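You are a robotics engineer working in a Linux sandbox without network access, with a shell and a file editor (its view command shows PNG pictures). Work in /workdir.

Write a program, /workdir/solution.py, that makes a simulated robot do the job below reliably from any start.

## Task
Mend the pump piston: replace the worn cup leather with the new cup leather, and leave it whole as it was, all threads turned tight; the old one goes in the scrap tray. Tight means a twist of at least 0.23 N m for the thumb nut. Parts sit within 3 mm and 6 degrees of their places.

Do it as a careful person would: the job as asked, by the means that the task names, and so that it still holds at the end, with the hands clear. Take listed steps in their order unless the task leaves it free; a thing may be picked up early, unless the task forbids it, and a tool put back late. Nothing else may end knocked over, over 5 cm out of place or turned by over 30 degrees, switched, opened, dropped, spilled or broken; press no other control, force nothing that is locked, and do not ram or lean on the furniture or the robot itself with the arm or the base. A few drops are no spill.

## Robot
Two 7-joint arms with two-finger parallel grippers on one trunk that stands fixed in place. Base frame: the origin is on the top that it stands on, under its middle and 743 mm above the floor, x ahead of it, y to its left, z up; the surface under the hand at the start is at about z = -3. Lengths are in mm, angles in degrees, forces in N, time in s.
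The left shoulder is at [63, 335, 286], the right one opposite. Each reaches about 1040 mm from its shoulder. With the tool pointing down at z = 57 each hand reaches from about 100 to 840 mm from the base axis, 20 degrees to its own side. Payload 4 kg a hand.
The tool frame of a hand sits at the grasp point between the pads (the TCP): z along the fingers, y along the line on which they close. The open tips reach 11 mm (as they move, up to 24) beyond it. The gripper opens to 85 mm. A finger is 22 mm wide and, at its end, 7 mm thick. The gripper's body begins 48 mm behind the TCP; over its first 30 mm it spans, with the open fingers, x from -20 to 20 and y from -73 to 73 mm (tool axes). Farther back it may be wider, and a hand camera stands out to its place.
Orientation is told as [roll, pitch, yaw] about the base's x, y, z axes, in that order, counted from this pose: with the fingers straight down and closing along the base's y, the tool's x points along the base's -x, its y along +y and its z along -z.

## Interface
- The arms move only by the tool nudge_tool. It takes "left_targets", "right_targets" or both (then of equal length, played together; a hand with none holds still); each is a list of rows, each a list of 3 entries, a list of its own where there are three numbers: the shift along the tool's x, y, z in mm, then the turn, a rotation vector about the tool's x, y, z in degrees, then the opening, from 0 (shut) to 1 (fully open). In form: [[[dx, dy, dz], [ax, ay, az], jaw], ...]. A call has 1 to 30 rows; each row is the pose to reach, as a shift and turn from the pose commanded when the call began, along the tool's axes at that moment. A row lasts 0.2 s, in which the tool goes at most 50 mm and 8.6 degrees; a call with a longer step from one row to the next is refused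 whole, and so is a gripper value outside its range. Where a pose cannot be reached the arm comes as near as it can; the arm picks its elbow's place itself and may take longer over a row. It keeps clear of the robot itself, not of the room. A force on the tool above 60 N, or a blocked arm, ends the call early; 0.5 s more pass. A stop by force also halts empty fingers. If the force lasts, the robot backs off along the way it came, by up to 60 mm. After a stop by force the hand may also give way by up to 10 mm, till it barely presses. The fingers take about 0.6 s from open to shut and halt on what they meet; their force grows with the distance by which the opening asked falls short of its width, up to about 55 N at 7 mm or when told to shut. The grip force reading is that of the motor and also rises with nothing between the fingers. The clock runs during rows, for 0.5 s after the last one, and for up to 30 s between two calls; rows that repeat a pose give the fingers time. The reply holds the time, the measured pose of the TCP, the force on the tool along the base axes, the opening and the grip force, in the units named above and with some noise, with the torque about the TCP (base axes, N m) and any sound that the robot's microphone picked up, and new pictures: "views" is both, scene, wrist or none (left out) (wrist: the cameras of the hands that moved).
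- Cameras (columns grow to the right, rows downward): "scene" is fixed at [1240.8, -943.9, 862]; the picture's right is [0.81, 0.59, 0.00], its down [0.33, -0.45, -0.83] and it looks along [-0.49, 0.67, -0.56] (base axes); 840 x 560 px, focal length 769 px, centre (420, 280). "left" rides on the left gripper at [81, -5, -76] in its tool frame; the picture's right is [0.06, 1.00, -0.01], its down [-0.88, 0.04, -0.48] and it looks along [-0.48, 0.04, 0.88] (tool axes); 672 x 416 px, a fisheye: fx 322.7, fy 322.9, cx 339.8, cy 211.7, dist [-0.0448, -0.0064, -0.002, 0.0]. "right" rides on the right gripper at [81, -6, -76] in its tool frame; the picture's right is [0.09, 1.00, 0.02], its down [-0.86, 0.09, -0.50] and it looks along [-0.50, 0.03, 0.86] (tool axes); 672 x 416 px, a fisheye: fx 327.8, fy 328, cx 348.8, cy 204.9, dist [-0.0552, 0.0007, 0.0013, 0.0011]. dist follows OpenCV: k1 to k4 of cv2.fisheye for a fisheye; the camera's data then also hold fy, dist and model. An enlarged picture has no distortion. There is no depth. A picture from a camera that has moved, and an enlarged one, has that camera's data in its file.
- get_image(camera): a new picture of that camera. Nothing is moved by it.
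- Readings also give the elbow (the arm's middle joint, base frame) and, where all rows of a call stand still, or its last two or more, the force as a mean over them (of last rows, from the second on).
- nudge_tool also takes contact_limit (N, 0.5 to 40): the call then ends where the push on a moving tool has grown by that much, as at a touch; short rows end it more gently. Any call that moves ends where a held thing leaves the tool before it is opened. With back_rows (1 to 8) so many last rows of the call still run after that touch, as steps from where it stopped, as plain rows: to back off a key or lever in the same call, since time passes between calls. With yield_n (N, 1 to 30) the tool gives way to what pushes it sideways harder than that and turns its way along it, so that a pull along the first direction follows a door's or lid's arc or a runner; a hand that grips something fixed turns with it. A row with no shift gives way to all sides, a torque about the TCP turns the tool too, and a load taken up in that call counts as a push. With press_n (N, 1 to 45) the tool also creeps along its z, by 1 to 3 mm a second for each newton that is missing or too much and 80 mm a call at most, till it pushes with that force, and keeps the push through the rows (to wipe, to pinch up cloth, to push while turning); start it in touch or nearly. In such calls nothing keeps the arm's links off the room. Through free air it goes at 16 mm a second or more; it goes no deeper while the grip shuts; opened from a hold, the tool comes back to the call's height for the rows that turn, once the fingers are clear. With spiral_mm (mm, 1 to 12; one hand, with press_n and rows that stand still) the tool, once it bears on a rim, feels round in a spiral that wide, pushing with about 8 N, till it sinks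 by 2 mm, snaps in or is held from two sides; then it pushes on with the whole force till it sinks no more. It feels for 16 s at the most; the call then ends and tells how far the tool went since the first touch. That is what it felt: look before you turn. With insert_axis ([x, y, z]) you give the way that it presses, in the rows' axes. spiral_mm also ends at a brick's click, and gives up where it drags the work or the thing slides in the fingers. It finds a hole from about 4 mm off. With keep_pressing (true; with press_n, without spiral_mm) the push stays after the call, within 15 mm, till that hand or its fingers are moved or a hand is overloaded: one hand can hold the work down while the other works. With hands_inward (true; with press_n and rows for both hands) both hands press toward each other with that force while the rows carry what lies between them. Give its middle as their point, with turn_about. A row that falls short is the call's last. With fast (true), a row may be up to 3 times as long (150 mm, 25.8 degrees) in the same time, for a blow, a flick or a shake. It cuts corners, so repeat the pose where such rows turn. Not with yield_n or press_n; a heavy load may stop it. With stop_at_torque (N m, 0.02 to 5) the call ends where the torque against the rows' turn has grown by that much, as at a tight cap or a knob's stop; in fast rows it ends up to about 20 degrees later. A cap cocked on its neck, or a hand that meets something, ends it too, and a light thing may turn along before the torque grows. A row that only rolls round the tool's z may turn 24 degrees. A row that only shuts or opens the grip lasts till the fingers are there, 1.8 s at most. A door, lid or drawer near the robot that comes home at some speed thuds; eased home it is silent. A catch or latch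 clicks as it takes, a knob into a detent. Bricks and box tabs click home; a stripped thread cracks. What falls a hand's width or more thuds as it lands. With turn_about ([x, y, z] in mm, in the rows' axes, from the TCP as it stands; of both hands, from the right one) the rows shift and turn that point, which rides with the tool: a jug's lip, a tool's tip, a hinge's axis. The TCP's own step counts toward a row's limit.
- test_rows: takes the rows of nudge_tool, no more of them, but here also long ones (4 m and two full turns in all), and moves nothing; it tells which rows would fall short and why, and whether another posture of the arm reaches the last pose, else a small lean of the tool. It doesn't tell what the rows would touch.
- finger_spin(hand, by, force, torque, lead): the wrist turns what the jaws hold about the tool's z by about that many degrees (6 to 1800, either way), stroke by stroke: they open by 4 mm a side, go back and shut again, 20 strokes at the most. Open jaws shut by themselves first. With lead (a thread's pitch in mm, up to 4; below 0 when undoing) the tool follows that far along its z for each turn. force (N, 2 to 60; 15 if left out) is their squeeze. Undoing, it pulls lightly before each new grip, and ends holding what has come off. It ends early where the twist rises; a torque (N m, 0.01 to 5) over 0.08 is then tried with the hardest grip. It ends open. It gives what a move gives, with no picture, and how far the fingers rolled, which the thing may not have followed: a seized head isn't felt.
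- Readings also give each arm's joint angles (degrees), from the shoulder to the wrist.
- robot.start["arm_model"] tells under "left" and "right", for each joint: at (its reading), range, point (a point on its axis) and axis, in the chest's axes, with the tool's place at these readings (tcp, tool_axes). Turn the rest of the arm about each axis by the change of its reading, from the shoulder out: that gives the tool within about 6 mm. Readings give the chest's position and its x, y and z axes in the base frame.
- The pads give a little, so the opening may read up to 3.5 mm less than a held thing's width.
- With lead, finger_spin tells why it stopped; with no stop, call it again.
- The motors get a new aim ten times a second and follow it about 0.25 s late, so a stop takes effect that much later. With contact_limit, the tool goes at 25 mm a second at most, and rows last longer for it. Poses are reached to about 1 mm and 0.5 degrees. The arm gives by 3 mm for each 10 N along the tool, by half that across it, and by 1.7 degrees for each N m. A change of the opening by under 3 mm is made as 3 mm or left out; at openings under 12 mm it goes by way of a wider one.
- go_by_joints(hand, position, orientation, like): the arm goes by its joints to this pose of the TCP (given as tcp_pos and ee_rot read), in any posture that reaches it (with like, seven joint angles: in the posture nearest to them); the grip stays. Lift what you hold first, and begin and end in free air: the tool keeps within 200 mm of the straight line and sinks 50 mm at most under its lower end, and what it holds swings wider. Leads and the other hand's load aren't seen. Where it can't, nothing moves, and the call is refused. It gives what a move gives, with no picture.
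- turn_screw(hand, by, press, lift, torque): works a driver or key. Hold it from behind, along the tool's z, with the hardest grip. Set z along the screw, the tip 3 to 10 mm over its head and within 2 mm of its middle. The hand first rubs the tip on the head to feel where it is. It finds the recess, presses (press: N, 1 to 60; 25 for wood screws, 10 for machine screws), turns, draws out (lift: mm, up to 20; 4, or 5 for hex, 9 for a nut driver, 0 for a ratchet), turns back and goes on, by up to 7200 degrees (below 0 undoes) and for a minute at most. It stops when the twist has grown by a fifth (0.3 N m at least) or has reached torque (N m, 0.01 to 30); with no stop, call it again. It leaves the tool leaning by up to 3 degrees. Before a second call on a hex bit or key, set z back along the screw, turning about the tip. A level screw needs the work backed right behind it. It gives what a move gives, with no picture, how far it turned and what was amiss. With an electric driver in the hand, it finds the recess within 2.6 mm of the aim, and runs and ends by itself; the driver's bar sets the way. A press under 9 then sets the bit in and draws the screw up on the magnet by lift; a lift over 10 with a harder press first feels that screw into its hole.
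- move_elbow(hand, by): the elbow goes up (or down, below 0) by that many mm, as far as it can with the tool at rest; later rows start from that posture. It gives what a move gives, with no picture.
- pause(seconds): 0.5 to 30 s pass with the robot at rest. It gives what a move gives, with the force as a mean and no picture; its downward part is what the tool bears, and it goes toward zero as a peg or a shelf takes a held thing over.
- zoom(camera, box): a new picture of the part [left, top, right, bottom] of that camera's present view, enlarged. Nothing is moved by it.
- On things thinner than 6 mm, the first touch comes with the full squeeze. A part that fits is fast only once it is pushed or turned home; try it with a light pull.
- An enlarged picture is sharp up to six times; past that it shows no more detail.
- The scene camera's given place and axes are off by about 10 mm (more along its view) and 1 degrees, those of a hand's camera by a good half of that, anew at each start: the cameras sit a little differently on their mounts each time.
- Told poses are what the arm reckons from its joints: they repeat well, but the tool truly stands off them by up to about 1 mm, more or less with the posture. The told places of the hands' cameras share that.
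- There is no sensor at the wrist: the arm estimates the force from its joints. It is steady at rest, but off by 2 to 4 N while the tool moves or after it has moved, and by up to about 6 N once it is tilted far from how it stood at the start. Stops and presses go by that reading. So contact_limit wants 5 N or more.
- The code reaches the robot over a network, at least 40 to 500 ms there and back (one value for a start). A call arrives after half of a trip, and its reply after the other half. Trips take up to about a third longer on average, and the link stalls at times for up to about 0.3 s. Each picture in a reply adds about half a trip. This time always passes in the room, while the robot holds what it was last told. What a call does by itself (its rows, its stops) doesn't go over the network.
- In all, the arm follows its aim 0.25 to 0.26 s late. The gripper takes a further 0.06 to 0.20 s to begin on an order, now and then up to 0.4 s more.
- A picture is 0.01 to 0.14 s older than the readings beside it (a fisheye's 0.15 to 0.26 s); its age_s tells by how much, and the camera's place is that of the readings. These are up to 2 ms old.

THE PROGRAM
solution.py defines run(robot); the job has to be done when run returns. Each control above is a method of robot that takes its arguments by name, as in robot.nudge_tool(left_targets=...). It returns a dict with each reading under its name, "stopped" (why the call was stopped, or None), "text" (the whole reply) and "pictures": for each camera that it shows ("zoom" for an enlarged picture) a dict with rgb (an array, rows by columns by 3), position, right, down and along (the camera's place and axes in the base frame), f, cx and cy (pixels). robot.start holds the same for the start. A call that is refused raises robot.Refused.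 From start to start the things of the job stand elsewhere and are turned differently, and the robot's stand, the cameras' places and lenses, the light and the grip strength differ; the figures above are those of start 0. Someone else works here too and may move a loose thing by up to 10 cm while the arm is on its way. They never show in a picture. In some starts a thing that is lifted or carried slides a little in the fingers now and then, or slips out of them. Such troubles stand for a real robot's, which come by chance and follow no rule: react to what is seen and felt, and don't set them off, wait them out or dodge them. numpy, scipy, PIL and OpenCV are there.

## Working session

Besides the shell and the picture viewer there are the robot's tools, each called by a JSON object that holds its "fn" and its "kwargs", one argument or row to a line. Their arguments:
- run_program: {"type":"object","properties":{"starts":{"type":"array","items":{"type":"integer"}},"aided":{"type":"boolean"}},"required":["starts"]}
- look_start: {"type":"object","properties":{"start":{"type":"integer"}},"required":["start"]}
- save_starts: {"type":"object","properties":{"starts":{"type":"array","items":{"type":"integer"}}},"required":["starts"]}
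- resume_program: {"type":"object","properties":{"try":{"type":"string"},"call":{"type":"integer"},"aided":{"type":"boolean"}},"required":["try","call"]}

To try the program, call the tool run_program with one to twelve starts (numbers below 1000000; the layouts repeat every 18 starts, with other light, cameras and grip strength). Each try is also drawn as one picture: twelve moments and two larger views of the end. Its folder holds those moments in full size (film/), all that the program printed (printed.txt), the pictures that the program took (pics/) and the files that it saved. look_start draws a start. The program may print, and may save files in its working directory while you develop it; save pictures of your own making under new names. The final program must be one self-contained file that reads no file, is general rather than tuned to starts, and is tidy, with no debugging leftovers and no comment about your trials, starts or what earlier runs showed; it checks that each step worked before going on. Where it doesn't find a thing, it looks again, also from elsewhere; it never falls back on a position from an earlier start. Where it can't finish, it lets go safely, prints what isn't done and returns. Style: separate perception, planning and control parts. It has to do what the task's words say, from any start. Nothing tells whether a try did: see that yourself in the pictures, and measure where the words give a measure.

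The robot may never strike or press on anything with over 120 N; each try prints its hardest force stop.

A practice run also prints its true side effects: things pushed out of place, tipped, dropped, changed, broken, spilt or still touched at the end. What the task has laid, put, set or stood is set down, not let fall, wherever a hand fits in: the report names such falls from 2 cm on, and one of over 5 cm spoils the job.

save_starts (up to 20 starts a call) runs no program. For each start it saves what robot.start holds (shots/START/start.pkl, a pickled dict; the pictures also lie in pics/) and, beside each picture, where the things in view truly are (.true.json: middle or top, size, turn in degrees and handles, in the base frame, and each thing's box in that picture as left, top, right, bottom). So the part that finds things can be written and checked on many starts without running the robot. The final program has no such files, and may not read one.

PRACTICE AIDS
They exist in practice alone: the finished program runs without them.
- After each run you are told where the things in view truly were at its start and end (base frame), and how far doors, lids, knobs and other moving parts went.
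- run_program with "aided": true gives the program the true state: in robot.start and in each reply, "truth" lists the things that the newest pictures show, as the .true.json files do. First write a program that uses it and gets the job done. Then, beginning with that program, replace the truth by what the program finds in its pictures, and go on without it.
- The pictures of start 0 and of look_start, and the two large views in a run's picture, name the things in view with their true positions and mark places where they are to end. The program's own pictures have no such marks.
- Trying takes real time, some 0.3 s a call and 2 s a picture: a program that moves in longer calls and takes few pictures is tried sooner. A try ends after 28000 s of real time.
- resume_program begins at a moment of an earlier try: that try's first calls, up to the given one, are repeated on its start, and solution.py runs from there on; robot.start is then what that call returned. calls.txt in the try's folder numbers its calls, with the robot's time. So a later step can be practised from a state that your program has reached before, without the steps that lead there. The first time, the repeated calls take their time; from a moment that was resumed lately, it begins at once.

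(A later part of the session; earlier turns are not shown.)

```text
start 31: the program ran to its end; ended at 1003 s after 361 calls; force stops 0; side effects: none; picture: runs/025_start31/film.png
truly, at the start (base frame, mm): new cup leather middle [284.0, -149.0, 8.0], turned 159.0 degrees; brass follower middle [144.0, -171.0, 42.0], turned 90.0 degrees; valve rubber middle [144.0, -171.0, 57.0], turned 90.0 degrees; valve weight middle [144.0, -171.0, 67.0], turned 90.0 degrees; valve cage middle [144.0, -171.0, 65.0], turned 90.0 degrees; thumb nut middle [144.0, -171.0, 103.0], turned -104.0 degrees; worn cup leather middle [144.0, -171.0, 35.0], turned 90.0 degrees; scrap tray top [122.0, 109.0, 4.0], turned 88.0 degrees; firebrick middle [389.0, -345.0, 11.0], turned 43.0 degrees
truly, at the end (base frame, mm): new cup leather middle [144.0, -172.0, 35.0], turned -81.0 degrees; brass follower middle [144.0, -172.0, 42.0], turned -126.0 degrees; valve rubber middle [145.0, -172.0, 57.0], turned 140.0 degrees; valve weight middle [144.0, -171.0, 67.0], turned 112.0 degrees; valve cage middle [144.0, -171.0, 65.0], turned 91.0 degrees; thumb nut middle [144.0, -171.0, 101.0], turned -87.0 degrees; worn cup leather middle [122.0, 109.0, 12.0], turned -171.0 degrees; scrap tray top [122.0, 109.0, 4.0], turned 88.0 degrees; firebrick middle [389.0, -345.0, 11.0], turned 43.0 degrees
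row 8 (row 8: the arm would meet the other arm; short by 17.0 mm and 0.0 degrees)']
  go_by_ 1003.1 1242 l [510.1, 330.1, 369.6] [-0.2, -0.1, 180.0] F [-1.3, -2.2, -0.1] T -0.1 w 60.4 0.1 j [1, 19, 2, 72, 0, 89, 1]  
                                                                                                                                                                                                                                                                                                                                                                                                                                                                                                                                                                                                                                                                                                                                                                                                                                                                                                                                                                                                                                                                                                                                                                                                                                                                                                                                                                                                                                                                                                                                                                                                                                                                                                                                                                                                                                                                                                                                                                                                                                                                                                                                                                                                                                                                       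                 
valve weight: the valve weight slipped out of the fingers | The piston is mended.
```

```bash
cd /workdir && wc -l dev/src/*.py && cat dev/src/40_task.py
```

```text
  121 dev/src/00_geometry.py
  323 dev/src/10_perception.py
  167 dev/src/12_parts.py
  149 dev/src/14_table.py
  184 dev/src/20_planning.py
  225 dev/src/22_grips.py
  188 dev/src/30_control.py
  565 dev/src/40_task.py
 1922 total
# ======================================================================================
# The job
# ======================================================================================

PITCH = 1.45        # of the rod's thread, at scale 1
TIGHT = 0.35        # N m; 0.23 is asked for
TRIES = 16          # grips for one step
MOST_MISHAPS = 7    # in one step
SURE = 0.68         # evidence for a part that ends the search
DOUBTFUL = 0.55     # the least that counts if the search finds nothing better


class Mender:
    """The robot at the bench: looking, carrying, and the steps of the repair."""

    def __init__(self, robot):
        self.robot = robot
        self.hands = self.right, self.left = Hand(robot, "right"), Hand(robot, "left")
        self.body = robot_cloud([hand.arm for hand in self.hands])
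        self.main = self.right      # the hand whose camera is calibrated
        self.bench = None
        self.parting = None         # while the holder's way has to stay free
        self.bars_at_first = self.bars = 0.0
        self.first_looks = {}       # for each lookout pose, the view from there before the work
        self.mishaps = 0            # with the part in hand

    @property
    def piston(self):
        return self.bench.piston

    @property
    def scale(self):
        return self.piston.scale

    # ---------------------------------------------------------------- moving about

    def other(self, hand):
        return self.left if hand is self.right else self.right

    def obstacles(self, hand, later=False, **options):
        """What a hand has to keep off: now, or later when the other hand is at rest."""
        other = self.other(hand)
        things = [bench_cloud(self.bench, **options)] if self.bench else []
        return np.vstack([self.body, resting_cloud(other.arm) if later else other.cloud, *things])

    def way_to(self, hand, goal):
        """A free way to a goal, direct or through the rest pose; None if there is none."""
        arm, cloud = hand.arm, self.obstacles(hand)
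        start, goal = arm.unwound(hand.pose, hand.joints), arm.unwound(goal)
        for stops in (start, goal), (start, arm.rest, goal):
            legs = [route(arm, a, b, hand.boxes, cloud, hand.part is not None) for a, b in zip(stops, stops[1:])]
            if all(legs):
                return sum(legs, [])
        return None

    def travel(self, hand, goal):
        if not hand.part:
            hand.raise_elbow()
        way = self.way_to(hand, goal)
        if way is None:
            raise Trouble(f"the {hand.side} hand has no free way")
        hand.move(*way, step=45, turn_step=8.4, settle=1)

    def rest(self, hand):
        if np.linalg.norm(hand.p - hand.arm.rest.p) > 20:
            self.travel(hand, hand.arm.rest)

    def choose(self, hand, poses, lift, at, liked=None):
        """The best of some poses for working at a place."""
        pose = roomiest(hand.arm, poses, lift, hand.boxes, self.obstacles(hand, but=at), liked)
        if pose is None:
            raise Trouble(f"the {hand.side} hand has no room or reach there")
        return pose

    # ---------------------------------------------------------------- looking

    def visits(self, poses):
        """Take the main hand to each of the poses that is free, in turn."""
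        hand = self.main
        self.rest(self.other(hand))
        for pose in poses:
            if hand.arm.reaches(pose) and gap(pose, hand.boxes, self.obstacles(hand)) > 15 and self.way_to(hand, pose):
                self.travel(hand, pose)
                yield pose

    def wide_views(self, targets, height, turns=(0, -90, 90)):
        """Pictures of some places from above, each taken into the bench's map."""
        for turned, target in itertools.product(turns, targets):
            for _ in self.visits([lookout(self.main.arm, target, turned, height)]):
                view = self.main.look()
                self.bench.take_in(view)
                yield view

    def all_round(self, radius):
        return [self.piston.foot + radius * level(angle) for angle in range(0, 360, 60)]

    def get_ready(self):
        for hand in self.hands:
            start = hand.arm.unwound(hand.pose, hand.joints)
            hand.go(start, Pose(at_height(start.p, HIGH), start.heading), hand.arm.rest, step=45)
            if np.abs(hand.joints - hand.arm.posture(hand.arm.rest)).max() > 15:
                hand.swing_to(hand.arm.rest)

    def survey(self):
        """Find the piston, calibrate a hand camera on it, and map the table."""
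        scene = View.of(self.robot.get_image(camera="scene")["pictures"]["scene"])
        for guess in likely_pistons(scene, Piston(np.array([400.0, 0.0, -3.0])), 550)[:4]:
            sightings, looks = self.look_from_afar(guess)
            if len(sightings) >= 2:
                break
        else:
            raise Trouble("the piston is not to be seen")
        error, piston = calibrated(sightings, finely=False)
        self.bench = Bench(piston, [view.corrected(error) for _, view in looks])
        near = self.look_from_near()
        self.main.camera_error, piston = calibrated(sightings + near)
        self.first_looks = {pose: view.corrected(self.main.camera_error) for pose, view in looks}
        self.bench = Bench(piston, self.first_looks.values())
        sidelong = [view.corrected(self.main.camera_error) for view, _ in near if apart(view.eye, piston.foot) > 60]
        waves = [bars_wave(view.past(piston.seated(NUT)), piston.seated(CAGE)) for view in sidelong]
        self.bars_at_first = self.bars = np.angle(sum(waves), deg=True) / 4
        self.find_tray(self.bench.tray or tray_in(scene, guess))
        self.find(NEW)

    def look_from_afar(self, guess):
        """Sightings of the piston near a guess, and wide views, from high up on all sides."""
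        sightings, looks = [], []
        able = [hand for hand in self.hands if hand.arm.reaches(Pose(guess.foot + 40 * UP, hand.arm.azimuth(guess.foot)))
                and apart(guess.foot, hand.arm.shoulder) > 280]
        self.main = (able or self.hands)[0]
        for pose in self.visits(lookout(self.main.arm, guess.foot, turned, HIGH) for turned in (-135, -45, 45, 135, 90, 0, -90)):
            looks.append((pose, self.main.look()))
            view = self.main.look(guess.top - 30 * UP, 110)
            sightings += [(view, seen) for seen in [piston_in(view, guess, 60)] if seen]
            if len(looks) >= 4 and len(sightings) != 1:
                break
        return sightings, looks

    def look_from_near(self):
        """Sightings of the piston from as near as the hand will work on it."""
        hand, sightings = self.main, []
        poses = [Pose(self.piston.top, hand.arm.azimuth(self.piston.foot) + turned * hand.arm.sense, tilt)
                 for turned, tilt in ((110, 0), (80, 40), (0, 0), (-100, 0), (-80, 40), (-50, 0), (50, 0))]
        for _ in self.visits(pose.shifted(-30 * pose.axes[:, 2]) for pose in poses):
            view = hand.look(self.piston.top - 20 * UP)
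            sightings += [(view, seen) for seen in [piston_in(view, self.piston, 20)] if seen]
            if len(sightings) == 4:
                break
        if len(sightings) < 3:
            raise Trouble("the piston does not show clearly from near")
        return sightings

    def find_tray(self, guess):
        known = self.bench.tray
        for targets in [guess.p] if guess else [], self.all_round(260):
            for _ in self.wide_views(targets, 330):
                if self.bench.tray is not known:
                    return
        raise Trouble("the scrap tray is not to be seen")

    def find(self, part):
        """Look for a part where it was last, on the rod, and all over the table, till it shows beyond doubt."""
        last = None if self.bench.on_rod(part) else self.bench.places.get(part)
        self.bench.places.pop(part, None)
        if self.mishaps and not last and self.seen_on_rod(part):
            return self.bench.places[part]
        tried, best = [], Sighting()
        for guess, credit in self.guesses(part, last):
            if credit or all(apart(guess.middle, other) > 15 for other in tried):
                tried.append(guess.middle)
                seen = self.look_at(part, guess)
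                if seen.evidence + credit > best.evidence:
                    best = replace(seen, evidence=seen.evidence + credit)
                if best.evidence > SURE:
                    break
        if best.evidence < DOUBTFUL:
            raise Trouble(f"the {part.name} is not to be seen")
        self.note(part, best.solid, best.view)
        return best.solid

    def guesses(self, part, last):
        """Places for a part, each with the credit it earns: its last, those that have changed, those of its outline."""
        if last:
            yield last, 0.05
        self.main.opening = FULL_OPENING
        poses = self.visits(self.first_looks if last or self.mishaps else ())
        pairs = [(self.first_looks[pose], self.main.look()) for pose in poses]
        spots = self.bench.changed_spots(pairs, part) if len(pairs) > 1 else ()
        for spot, credit in zip(spots, (0.15, 0.08, 0.05, 0.05, 0.05)):
            yield part.solid(at_height(spot, self.piston.table), self.scale), credit
        for view in self.wide_views([self.piston.foot, *self.all_round(170)], 240, turns=(0, -90)):
            for guess in self.bench.likely_places(view, part)[:2]:
                yield guess, 0.0

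    def look_at(self, part, guess):
        """What a close look shows of a part near a guess, however it lies."""
        views = self.close_views(part, guess)
        first = next(views, None)
        if first is None:
            return Sighting()
        if guess.lean < 1 and not self.mishaps:
            solid = part_in(first, part, guess, 12, 2)
            if solid and surely_upright(first, part, solid):
                return Sighting(1.0, solid, first)
        return fallen_part_in([first, *views], part, guess, self.bench.floors(guess.middle, 30), self.bench.places.values())

    def close_views(self, part, guess):
        """Enlarged pictures of a guessed place from close by, the second at right angles to the first."""
        hand, liked = self.main, None
        self.rest(self.other(hand))
        hand.opening = self.scale * part.width + part.spread
        cloud = self.obstacles(hand)
        options = close_lookouts(guess.middle, guess.height / 2 + (90 if self.mishaps else 60))
        cover = [self.piston.stand, self.piston.rod, *self.bench.places.values()]
        for _ in range(2):
            pose = next(filter(None, (roomiest(hand.arm, poses, 30, hand.boxes, cloud, liked) for poses in options)), None)
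            if pose is None:
                return
            self.travel(hand, pose)
            liked = pose.heading + 90
            yield hand.look(guess.middle, max(guess.radius, guess.height / 2) + 30).past(*cover)

    def note(self, part, solid, view):
        """Note where a part is seen, and the bearing of the cage's bars if it may have been turned."""
        self.bench.place(part, solid)
        if part is CAGE and solid.lean < 1:
            seen = np.angle(bars_wave(view, solid), deg=True) / 4
            if self.mishaps or abs(wrap(seen - self.bars, 90)) > 5:
                self.bars = seen

    def seen_on_rod(self, part):
        """Look at the rod from two sides, and note the part if it is there."""
        hand, rod, seated = self.main, self.piston.rod, self.piston.seated(part)
        hand.opening = max(hand.opening, 50)
        azimuth = hand.arm.azimuth(rod.foot)
        for _ in self.visits(Pose(self.piston.top + 45 * UP, azimuth + turned) for turned in (0, 90)):
            view = hand.look(seated.middle).past(rod)
            solid = part_in(view, part, seated, 2, 8)
            if solid and apart(solid.foot, rod.foot) < 4 and clearness(view, solid) > 0.58:
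                self.note(part, solid, view)
                return True
        return False

    # ---------------------------------------------------------------- taking

    def take(self, part, wanted):
        """Grip a part, with the wanted hand if that can, and lift it clear; gives the hand."""
        solid, on_rod = self.bench.places[part], self.bench.on_rod(part)
        if part is FOLLOWER and on_rod and self.bench.on_rod(WORN):
            return self.part_from_leather()
        lift = self.piston.top[2] - solid.foot[2] + 15 if on_rod else 35
        liked = self.main.pose.heading + 90 + 50 * self.mishaps if self.mishaps or not (on_rod or part.tilt) else None
        for hand in wanted, self.other(wanted):
            cloud = self.obstacles(hand, later=True, but=solid.middle)
            for grips in grip_choices(part, solid, self.scale)[:1 if on_rod else None]:
                for pose in ranked(hand.arm, grips.poses, lift, hand_boxes(grips.opening), cloud, liked):
                    self.rest(self.other(hand))
                    self.grip(hand, part, grips, pose, lift)
                    if part is NUT and on_rod:
                        self.unscrew(hand)
                    self.lift_clear(hand)
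                    return hand
        raise Trouble("no hand has room to grip it")

    def grip(self, hand, part, grips, pose, lift):
        hand.opening, width = grips.opening, grips.width
        self.travel(hand, pose.raised(lift))
        hand.move(pose.raised(25), step=20)
        hand.go(pose, step=5, settle=1, contact_limit=8)
        if hand.p[2] > pose.p[2] + 3:
            raise Trouble("the fingers met something on their way down")
        hand.set_opening(width - part.squeeze)
        closed = hand.width
        if not (hand.grips and -7.5 < closed - width < 2.5):
            hand.set_opening(grips.opening)
            raise Trouble(f"the fingers closed to {closed:.0f} mm instead of {width:.0f}")
        hand.part, hand.load = part, in_tool(part, self.bench.places.pop(part), hand.p, hand.axes)
        self.bars -= hand.pose.heading * (part is CAGE)

    def lift_clear(self, hand):
        foot = hand.carried.foot
        rise = self.piston.top[2] + 15 - foot[2] if apart(foot, self.piston.foot) < 15 else 25
        hand.move(hand.pose.raised(max(rise, 0)), step=8, settle=1)

    def unscrew(self, hand):
        """Turn the gripped nut stroke by stroke, till a light pull brings it along."""
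        middle, pose = hand.arm.azimuth(hand.p), hand.pose
        for _ in range(20):
            hand.set_opening(self.scale * NUT.width + 9)
            hand.spin(middle, -120, pose.p[2])
            hand.set_opening(0)
            pose = pose.raised(self.scale * PITCH * 240 / 360)
            hand.spin(middle, 120, pose.p[2], stop_at_torque=1.2, bound=True)
            if not hand.grips:
                raise Trouble("the nut left the fingers")
            if hand.carried.foot[2] > self.piston.top[2] - 6.5 * self.scale and hand.comes_along(3):
                return
        raise Trouble("the nut does not come off")

    def part_from_leather(self):
        """Draw the follower out of the worn leather with the left hand while the right holds that back."""
        holder, puller = self.right, self.left
        plan = self.plan_parting()
        self.rest(puller)
        holder.opening = 80
        self.rest(holder)
        holder.swing_to(plan.way[0], bend=-1)
        holder.move(*plan.way[1:], settle=1)
        grips = upright_grips(FOLLOWER, self.bench.places[FOLLOWER], self.scale, 0)
        self.grip(puller, FOLLOWER, grips, plan.pull, self.scale * 80 + 15)
        for squeeze in (WORN.squeeze, 12, 16):
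            puller.move(replace(puller.pose, p=at_height(puller.p, plan.pull.p[2] + plan.LIFT)), step=5, settle=1)
            holder.go(plan.hold, step=5, contact_limit=10)
            if np.linalg.norm(holder.p - plan.hold.p) > 5:
                raise Trouble("the holding hand met something")
            holder.set_opening(self.scale * WORN.width - squeeze)
            clung = holder.grips
            puller.move(puller.pose.raised(25), step=3, settle=2, bound=True)
            parted = holder.grips or not clung
            if holder.grips:
                holder.go(plan.lowered, step=5, contact_limit=10)
            holder.set_opening(80)
            holder.move(plan.way[-1], step=15)
            if parted:
                self.lift_clear(puller)
                return puller
        raise Trouble("the worn leather does not come off the follower")

    def plan_parting(self):
        cloud = np.vstack([self.body, bench_cloud(self.bench, but=self.piston.foot, past_edge=False)])
        self.parting = planned_parting(self.right.arm, self.left.arm, self.piston, cloud)
        return self.parting

    def is_holder(self, hand):
        return self.parting and hand is self.right and hand.pose.tilt > 65

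    def withdraw_holder(self):
        """Take the right hand back up the holder's way, if it is there, and straighten its wrist."""
        holder = self.right
        if self.is_holder(holder):
            holder.set_opening(80)
            holder.move(self.parting.way[-1], step=15)
            self.rest(self.left)
            holder.move(*self.parting.way[::-1])
            holder.swing_to(holder.arm.rest)

    # ---------------------------------------------------------------- putting

    def park(self, hand):
        """Set the held part down on a free spot, upright if it can be, so that it is easy to take again."""
        pose = next(itertools.chain(self.parkings(hand, easy=1), self.parkings(hand, easy=4)), None)
        if pose is None:
            raise Trouble("there is no free spot on the table")
        self.set_down(hand, pose, 25, 14)

    def parkings(self, hand, easy):
        """Poses for setting the held part down where one of so many of the most useful grips is free."""
        part, load, taker = hand.part, hand.load, self.hand_for(hand.part)
        cloud, later = self.obstacles(hand), self.obstacles(taker, later=True)
        for spot in parking_spots(self.bench, load, cloud, hand.p):
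            if self.parting and self.parting.room(cloud_of(part.solid(spot, self.scale))) < 20:
                continue
            poses = placings(load, spot, resting_tilt(part, load))
            for pose in ranked(hand.arm, poses, 25, hand.boxes, cloud, hand.pose.heading):
                solid = settled(load.moved(pose.p, pose.axes))
                free = (roomiest(taker.arm, grips.poses, 60, hand_boxes(grips.opening), later)
                        for grips in grip_choices(part, solid, self.scale)[:easy])
                if any(free) and self.way_to(hand, pose.raised(25)):
                    yield pose
                if abs(solid.axis[2]) == 1:
                    break

    def set_down(self, hand, pose, lift, leeway, spread=14):
        """Come down to a pose by touch and let go, unless the part lands too high."""
        self.travel(hand, pose.raised(lift))
        if not hand.go(pose.raised(6), step=5, contact_limit=8):
            hand.go(pose.raised(-7), step=2, contact_limit=6)
        hand.check_hold()
        if hand.p[2] > pose.p[2] + leeway:
            raise Trouble("something is in the way under it")
        self.release(hand, lift + 10, spread)

    def release(self, hand, lift, spread):
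        part, solid = hand.part, hand.carried
        self.bars += hand.pose.heading * (part is CAGE)
        hand.set_opening(hand.width + spread)
        hand.part = hand.load = None
        self.bench.place(part, settled(solid))
        hand.move(hand.pose.raised(lift), step=15)

    def scrap(self, hand):
        """Lay the held leather in the tray, and see that it lies there."""
        tray = self.bench.tray
        poses = placings(hand.load, tray.p, resting_tilt(WORN, hand.load))
        crosswise = tray.heading + 90 * (tray.size[0] > tray.size[1])
        self.set_down(hand, self.choose(hand, poses, 55, tray.p, crosswise), 45, 16, spread=7)
        self.find_tray(tray)
        guess = self.bench.places[WORN]
        solid = part_in(self.main.look(guess.middle, 80), WORN, guess, 25, 6)
        if not self.bench.in_tray(solid or self.find(WORN)):
            raise Trouble("it does not lie in the tray")

    def over_rod(self, hand):
        """Hold the part just over the rod; gives the pose at which it would be seated."""
        seated, headings = self.piston.seated(hand.part), HEADINGS
        if hand.part is CAGE:
            headings = self.bars_at_first - self.bars + np.arange(0, 360, 90)
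        drop = self.piston.top[2] - seated.foot[2]
        pose = self.choose(hand, placings(hand.load, seated.foot, upright_tilt(hand.load), headings), drop + 15, seated.foot)
        self.travel(hand, pose.raised(drop + 15))
        self.check_load(hand)
        hand.home_in(pose.raised(drop + 5))
        return pose

    def check_load(self, hand):
        """See that the held part has not slid in the fingers. After mishaps, touch alone decides."""
        expected = hand.carried
        view = hand.look(expected.middle, expected.radius + 25)
        seen = part_in(view, hand.part, expected, 5, 4)
        slid = seen is None or np.linalg.norm(np.cross(seen.foot - expected.foot, unit(expected.middle - view.eye))) > 3
        if slid and self.mishaps < 2:
            raise Trouble("it has slid in the fingers")
        return seen

    def thread(self, hand):
        """Slide the held part down the rod onto its seat, and see that it sits there."""
        part = hand.part
        seat = self.over_rod(hand).p[2]
        above = hand.p[2]
        hand.lower_to(seat - 6, step=4, contact_limit=10)
        if hand.p[2] > seat + 8:
            hand.feel_for_hole()
            hand.lower_to(seat - 6, step=4, contact_limit=10)
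        if hand.p[2] > seat + 8:
            raise Trouble("it does not go down the rod")
        self.release(hand, max(above - hand.p[2], 0) + 12, part.spread)
        self.check_seated(part)

    def check_seated(self, part):
        if not (self.seen_on_rod(part) and self.bench.is_seated(part)):
            raise Trouble("it does not show on its seat")

    def screw_on(self, hand):
        """Start the held nut on its thread, run it down and tighten it."""
        seat = self.over_rod(hand).p[2]
        above, middle, pitch = hand.p[2], hand.arm.azimuth(hand.p), self.scale * PITCH
        hand.lower_to(seat, step=2, contact_limit=6)
        if hand.p[2] > above - 7:
            hand.feel_for_hole()
        z = hand.p[2] - 1
        for _ in range(6):
            z -= pitch * (wrap(hand.pose.heading - middle) + 120) / 360
            hand.spin(middle, -120, z, stop_at_torque=0.5, bound=True)
            hand.check_hold()
            hand.set_opening(self.scale * NUT.width + 9)
            hand.spin(middle, 120, z)
            hand.set_opening(0)
        tight = any(hand.tightens(pitch, TIGHT) for _ in range(4))
        self.release(hand, 35, NUT.spread)
        if not tight:
            raise Trouble("it does not get tight")
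        self.check_seated(NUT)

    # ---------------------------------------------------------------- the steps

    def bring(self, part, put):
        """Take a part and put it somewhere; after a mishap, look for it and try again."""
        self.mishaps = dealt_with = 0
        for _ in range(TRIES):
            try:
                if self.mishaps > dealt_with:
                    self.free_hands()
                    dealt_with = self.mishaps
                if part is WORN:
                    self.find_tray(self.bench.tray)
                if self.mishaps or not self.bench.on_rod(part):
                    self.find(part)
                if self.fell_into_place(part, put):
                    return
                wanted = self.hand_for(part)
                hand = self.take(part, wanted)
                done = is_ready(part, hand.load, self.scale) and (hand is wanted or put == self.park)
                (put if done else self.park)(hand)
                self.withdraw_holder()
                if done:
                    return
            except (Trouble, self.robot.Refused) as trouble:
                print(f"{part.name}: {trouble}")
                self.mishaps += 1
                if self.mishaps == MOST_MISHAPS:
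                    break
        raise Trouble(f"the tries with the {part.name} failed")

    def fell_into_place(self, part, put):
        """Whether a part that got away lies where it is to go. The cage has to be turned right, too."""
        if put == self.scrap:
            return self.mishaps > 2 and self.bench.in_tray(self.bench.places[part])
        return put == self.thread and self.bench.is_seated(part) and (part is not CAGE or self.mishaps > 2)

    def hand_for(self, part):
        """The hand that is to take a part to its final place."""
        poses = upright_grips(WORN, WORN.solid(self.bench.tray.p, self.scale), self.scale, WORN.tilt).poses
        if part is WORN and not roomiest(self.main.arm, poses, 55, hand_boxes(70), self.body):
            return self.other(self.main)
        return self.main

    def free_hands(self):
        """Stand what a hand still holds on the table, and draw empty fingers up out of the work."""
        for hand in self.hands[::-1]:
            if self.is_holder(hand):
                continue
            if hand.part and hand.grips:
                try:
                    self.lift_clear(hand)
                    self.park(hand)
                except Trouble:
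                    if hand.grips:
                        hand.lower_to(self.piston.table, step=4, contact_limit=8)
            hand.part = hand.load = None
            if hand.squeezes:
                hand.set_opening(max(hand.width, 20) + 10)
            clear = self.piston.top[2] + 45 if apart(hand.p, self.piston.foot) < 30 else self.piston.table + 75
            if hand.p[2] < clear:
                hand.go(hand.pose.raised(clear - hand.p[2]), step=15)
            if not self.way_to(hand, hand.arm.rest):
                hand.go(hand.arm.drawn_in(Pose(at_height(hand.p, HIGH), hand.pose.heading)), contact_limit=12)
                hand.swing_to(hand.arm.rest)
        self.withdraw_holder()

    def mend(self):
        """Do the repair; gives what is left undone, and why."""
        steps = [(f"take off the {part.name}", part, self.park) for part in STACK[::-1]]
        steps += [("lay the worn cup leather in the scrap tray", WORN, self.scrap)]
        steps += [(f"fit the {part.name}", part, self.thread) for part in (NEW, *STACK[:-1])]
        steps += [("screw the thumb nut tight", NUT, self.screw_on)]
        try:
            self.get_ready()
            self.survey()
            self.plan_parting()
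            while steps:
                _, part, put = steps[0]
                self.bring(part, put)
                steps.pop(0)
                if part is FOLLOWER:
                    self.parting = None
        except (Trouble, self.robot.Refused) as trouble:
            print(f"Stopped: {trouble}. Not done: {'; '.join(name for name, _, _ in steps)}.")
        else:
            print("The piston is mended.")
        self.stand_back()

    def stand_back(self):
        for _ in range(3):
            try:
                if self.bench:
                    self.free_hands()
                for hand in self.hands:
                    self.rest(hand)
                return
            except (Trouble, self.robot.Refused) as trouble:
                print(f"The hands are not at rest: {trouble}.")


def run(robot):
    Mender(robot).mend()
```

```bash
cd /workdir && cat dev/src/30_control.py
```

```text
# ======================================================================================
# Control
# ======================================================================================

TOOL_DOWN = np.diag([-1.0, 1.0, -1.0])


class Hand:
    """One arm with its gripper. Rows count from the commanded pose, so that is kept here."""

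    MAX_ROWS = 30
    MAX_CALL_TURN = 150

    def __init__(self, robot, side):
        self.robot, self.side = robot, side
        self.reading = robot.start
        self.opening = min(self.width, FULL_OPENING)
        self.aim_p, self.aim_axes = self.p, self.axes
        self.arm = ArmModel(robot.start, side)
        self.first_view = View.of(robot.start["pictures"][side], (self.p, self.axes, self.width))
        self.camera_error = np.zeros(6)
        self.part = self.load = None  # what it holds, and that part's solid in the tool frame

    def read(self, name):
        return np.array(self.reading[f"{self.side}_{name}"], float)

    @property
    def p(self):
        return self.read("tcp_pos")

    @property
    def axes(self):
        return Rotation.from_euler("xyz", self.read("ee_rot"), degrees=True).as_matrix() @ TOOL_DOWN

    @property
    def pose(self):
        return Pose.of(self.aim_p, self.aim_axes)

    @property
    def width(self):
        return float(self.read("width"))

    @property
    def squeezes(self):
        return self.read("grip_force") > 1.5

    @property
    def grips(self):
        """Whether the fingers hold something thicker than the rod."""
        return self.squeezes and self.width > 14

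    @property
    def carried(self):
        return self.load.moved(self.p, self.axes)

    @property
    def boxes(self):
        return hand_boxes(self.width if self.part else self.opening, self.load)

    @property
    def cloud(self):
        wrist = self.p - self.arm.hand * self.axes[:, 2]
        return np.vstack([hand_cloud(self.pose, self.width), limb_cloud(self.arm.shoulder, self.read("elbow"), wrist)])

    @property
    def joints(self):
        return self.read("joint angles")

    def call(self, control, **arguments):
        """Run a control that moves the hand by itself."""
        self.reading = getattr(self.robot, control)(hand=self.side, **arguments)
        self.aim_p, self.aim_axes = self.p, self.axes

    def follow(self, poses, bound=False, **options):
        """Go through poses, one row each. Returns why the motion was stopped, or None."""
        poses = list(poses)
        while poses:
            rows = list(itertools.takewhile(lambda row: np.linalg.norm(row[1]) < self.MAX_CALL_TURN,
                                            map(self._row, poses[:self.MAX_ROWS])))
            batch, poses = poses[:len(rows)], poses[len(rows):]
            self.reading = self.robot.nudge_tool(**{f"{self.side}_targets": rows}, **options)
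            stopped = self.reading["stopped"]
            if "out of reach" in self.reading["text"]:
                stopped = stopped or "out of reach"
            self._keep_aim(batch, stopped or "press_n" in options, bound and stopped != "out of reach")
            if stopped:
                return stopped
        return None

    def _row(self, pose):
        return [(self.aim_axes.T @ (pose.p - self.aim_p)).tolist(),
                turn_vector(self.aim_axes.T @ pose.axes).tolist(),
                float(np.clip(self.opening / FULL_OPENING, 0, 1))]

    def _keep_aim(self, batch, cut_short, bound):
        """Reckon the commanded pose after a call, and draw it toward the measured one."""
        if cut_short:
            last = min(batch, key=lambda pose: np.linalg.norm(pose.p - self.p))
            way = unit(batch[-1].p - self.aim_p)
            aim = last.p + way * (way @ (self.p - last.p))
        else:
            last, aim = batch[-1], batch[-1].p
        miss, twist = self.p - aim, turn_vector(self.axes @ last.axes.T)
        if bound:
            miss, twist = np.zeros(3), np.zeros(3)
        self.aim_p = aim + miss * (0.25 if np.linalg.norm(miss) < 2.5 else 1.0)
        self.aim_axes = turn(twist * (0.25 if np.linalg.norm(twist) < 1.2 else 1.0)) @ last.axes

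    def go(self, *goals, step=30.0, turn_step=7.5, settle=0, **options):
        """Go through goals on straight lines; a goal's heading counts from the one before."""
        start = replace(self.pose, heading=goals[0].heading - wrap(goals[0].heading - self.pose.heading))
        return self.follow(subdivided([start, *goals], step, turn_step) + [goals[-1]] * settle, **options)

    def move(self, *goals, **options):
        """Go through free air, where a stop or a lost part is a mishap."""
        stopped = self.go(*goals, **options)
        self.check_hold()
        if stopped:
            raise Trouble(f"the {self.side} hand was stopped: {stopped}")

    def check_hold(self):
        if self.part and not self.grips:
            raise Trouble(f"the {self.part.name} slipped out of the fingers")

    def home_in(self, pose):
        """Go to a pose close by, and take up what the arm falls short of it."""
        for _ in range(2):
            self.aim_p, self.aim_axes = self.p, self.axes
            self.move(pose, settle=1)
            if apart(self.p, pose.p) < 0.3:
                break

    def lower_to(self, z, **options):
        self.go(self.pose.raised(z - self.pose.p[2]), bound=True, **options)
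        self.check_hold()

    def feel_for_hole(self):
        self.follow([self.pose] * 2, press_n=8, spiral_mm=4, insert_axis=(self.axes.T @ -UP).tolist())
        self.check_hold()

    def comes_along(self, pull):
        """Whether what the fingers hold follows a short pull upward; if not, the pull is taken back."""
        before = self.p[2]
        self.go(self.pose.raised(pull), bound=True, settle=1)
        if self.p[2] - before > pull / 2:
            return True
        self.go(self.pose.raised(-pull), bound=True)
        return False

    def spin(self, middle, turned, z, **options):
        """Roll the upright tool to a heading so far from a middle one, and meanwhile go to a height."""
        start = replace(self.pose, heading=middle + wrap(self.pose.heading - middle))
        return self.follow(subdivided([start, Pose(at_height(start.p, z), middle + turned)], 30, 22), **options)

    def tightens(self, pitch, torque):
        """Run the nut between the fingers down its thread; whether it got as tight as a torque."""
        self.call("finger_spin", by=1800, force=30, lead=pitch, torque=torque)
        self.opening = self.width
        return "rose to the torque asked for" in (self.reading["stopped"] or "")

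    def swing_to(self, pose, bend=1):
        """Go to a pose in free air by the joints, into the posture with the elbow up."""
        orientation = Rotation.from_matrix(pose.axes @ TOOL_DOWN).as_euler("xyz", degrees=True)
        self.call("go_by_joints", position=pose.p.tolist(), orientation=orientation.tolist(),
                  like=self.arm.posture(pose, bend).tolist())

    def raise_elbow(self):
        if abs(self.joints[2]) > 20:
            self.call("move_elbow", by=300)

    def look(self, target=None, radius=50.0):
        """The hand camera's whole picture, or the part of it round a target, enlarged."""
        if target is None:
            picture = self.robot.get_image(camera=self.side)["pictures"][self.side]
        else:
            p, axes, _ = self.first_view.hand
            view, target = self.first_view.corrected(self.camera_error), p + axes @ self.axes.T @ (target - self.p)
            half = min(radius * view.pixels_per_mm(target), view.size.min() / 2)
            middle = np.clip(view.project(target), half, view.size - half)
            picture = self.robot.zoom(camera=self.side, box=[*(middle - half), *(middle + half)])["pictures"]["zoom"]
        return View.of(picture, (self.p, self.axes, self.width)).corrected(self.camera_error)

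    def set_opening(self, opening):
        self.opening = float(np.clip(opening, 0, FULL_OPENING))
        row = [[0, 0, 0], [0, 0, 0], self.opening / FULL_OPENING]
        self.reading = self.robot.nudge_tool(**{f"{self.side}_targets": [row, row]})
```

```bash
cd /workdir && ls runs | tail -14; grep -n -E "^#!|^[a-zA-Z]|^#> (bring|find|take|thread|park|screw_on|note|seen_on_rod)" runs/025_start19*/printed.txt | head -120; cat dev/log.py
```

```text
024_start4
024_start5
025_start18
025_start19
025_start20
025_start21
025_start22
025_start23
025_start24
025_start26
025_start27
025_start29
025_start30
025_start31
20:#> find_tray  call 29 cpu 12
24:#> find new cup leather call 34 cpu 13
31:#> bring thumb nut call 38 cpu 17
97:#> park thumb nut call 101 cpu 17
104:#> bring valve cage call 107 cpu 17
111:#> park valve cage call 112 cpu 18
117:#> bring valve weight call 117 cpu 18
125:#! valve weight: the valve weight slipped out of the fingers
129:#> find valve weight call 125 cpu 18
130:#> seen_on_rod valve weight call 125 cpu 18
140:#> park valve weight call 132 cpu 19
146:#> bring valve rubber call 137 cpu 19
153:#> park valve rubber call 142 cpu 19
159:#> bring brass follower call 147 cpu 19
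176:#> park brass follower call 161 cpu 20
187:#> bring worn cup leather call 171 cpu 20
188:#> find_tray  call 171 cpu 20
204:#> find_tray  call 186 cpu 21
209:#> bring new cup leather call 192 cpu 23
210:#> find new cup leather call 192 cpu 23
223:#> thread new cup leather call 201 cpu 23
232:#> seen_on_rod new cup leather call 207 cpu 24
237:#> bring brass follower call 210 cpu 24
238:#> find brass follower call 210 cpu 24
250:#> thread brass follower call 218 cpu 25
260:#> seen_on_rod brass follower call 225 cpu 25
264:#> bring valve rubber call 227 cpu 26
265:#> find valve rubber call 227 cpu 26
288:#> thread valve rubber call 249 cpu 41
298:#> seen_on_rod valve rubber call 256 cpu 41
302:#> bring valve weight call 258 cpu 41
303:#> find valve weight call 258 cpu 41
314:#> thread valve weight call 265 cpu 42
324:#> seen_on_rod valve weight call 272 cpu 42
328:#> bring valve cage call 274 cpu 43
329:#> find valve cage call 274 cpu 43
340:#> thread valve cage call 281 cpu 43
349:#> seen_on_rod valve cage call 287 cpu 44
353:#> bring thumb nut call 289 cpu 44
354:#> find thumb nut call 289 cpu 44
365:#> screw_on thumb nut call 296 cpu 45
367:#! thumb nut: the thumb nut slipped out of the fingers
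370:#> find thumb nut call 298 cpu 45
371:#> seen_on_rod thumb nut call 298 cpu 45
396:#> screw_on thumb nut call 324 cpu 61
443:#> seen_on_rod thumb nut call 368 cpu 61
447:#! The piston is mended.
451:valve weight: the valve weight slipped out of the fingers | thumb nut: the thumb nut slipped out of the fingers | The piston is mended.


def _wrap(name):
    f=getattr(Mender,name)
    def g(self,*a,**k):
        part=next((x for x in a if isinstance(x,Part)),None) or next((x.part for x in a if isinstance(x,Hand)),None)
        old=self.robot.tag; self.robot.tag=name+' '+(part.name if part else ''); print('#>',self.robot.tag,'call',self.robot.n,'cpu',int(time.process_time()))
        try: r=f(self,*a,**k)
        finally: self.robot.tag=old
        def err(s):
            t=self.robot.T.get(part.name)
            return t and 'err %s yaw %s tilt %s/%.0f'%(s.middle-t['centre'],t['yaw'],t['tilt'],s.lean)
        if name=='look_at': print('#< look_at',part.name,'ev %.2f'%r.evidence,'guess',a[1].middle[:2],r.solid and r.solid.middle,r.solid and err(r.solid))
        if name=='seen_on_rod': print('#<',name,part.name,r,r and self.bench.places[part].foot,r and err(self.bench.places[part]),r and name=='seen_on_rod' and self.bench.places[part].foot-self.piston.seated(part).foot)
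        if name=='check_load': print('#< load',part.name,'seen-exp',r and r.foot-a[0].carried.foot,'exp-true',err(a[0].carried))
        if name=='survey': print('#< survey',self.main.side,self.piston,self.main.camera_error,self.bench.tray,self.bars)
        return r
    setattr(Mender,name,g)
for _n in 'survey look_from_afar look_from_near find_tray find look_at seen_on_rod grip unscrew part_from_leather park scrap check_load thread screw_on bring free_hands'.split():
    if hasattr(Mender,_n): _wrap(_n)
_part_in=part_in
def part_in(view,part,guess,*a,**k):
    r=_part_in(view,part,guess,*a,**k); s=r or located(view,guess,*a,**k)
    print('#  part_in',part.name,'OK' if r else 'NO',s.foot-guess.foot,'clear %.2f'%clearness(view,s),'hue','%.2f %.2f'%tuple(hue_of(view,s)),'lean %.0f'%angle_between(s.axis,guess.axis))
    return r
def run(robot):
    import traceback,builtins
    said=[]
    def pr(*a,**k):
        if len(a)==1 and isinstance(a[0],str) and a[0][:1] not in '# .': said.append(a[0][:130]); builtins.print('#!',*a)
        else: builtins.print(*a,**k)
    globals()['print']=pr
    try: Mender(Spy(robot)).mend()
    except Exception: builtins.print(traceback.format_exc()); said.append(traceback.format_exc()[-400:])
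    builtins.print(' '*2200); builtins.print(' | '.join(said)[-400:])
```

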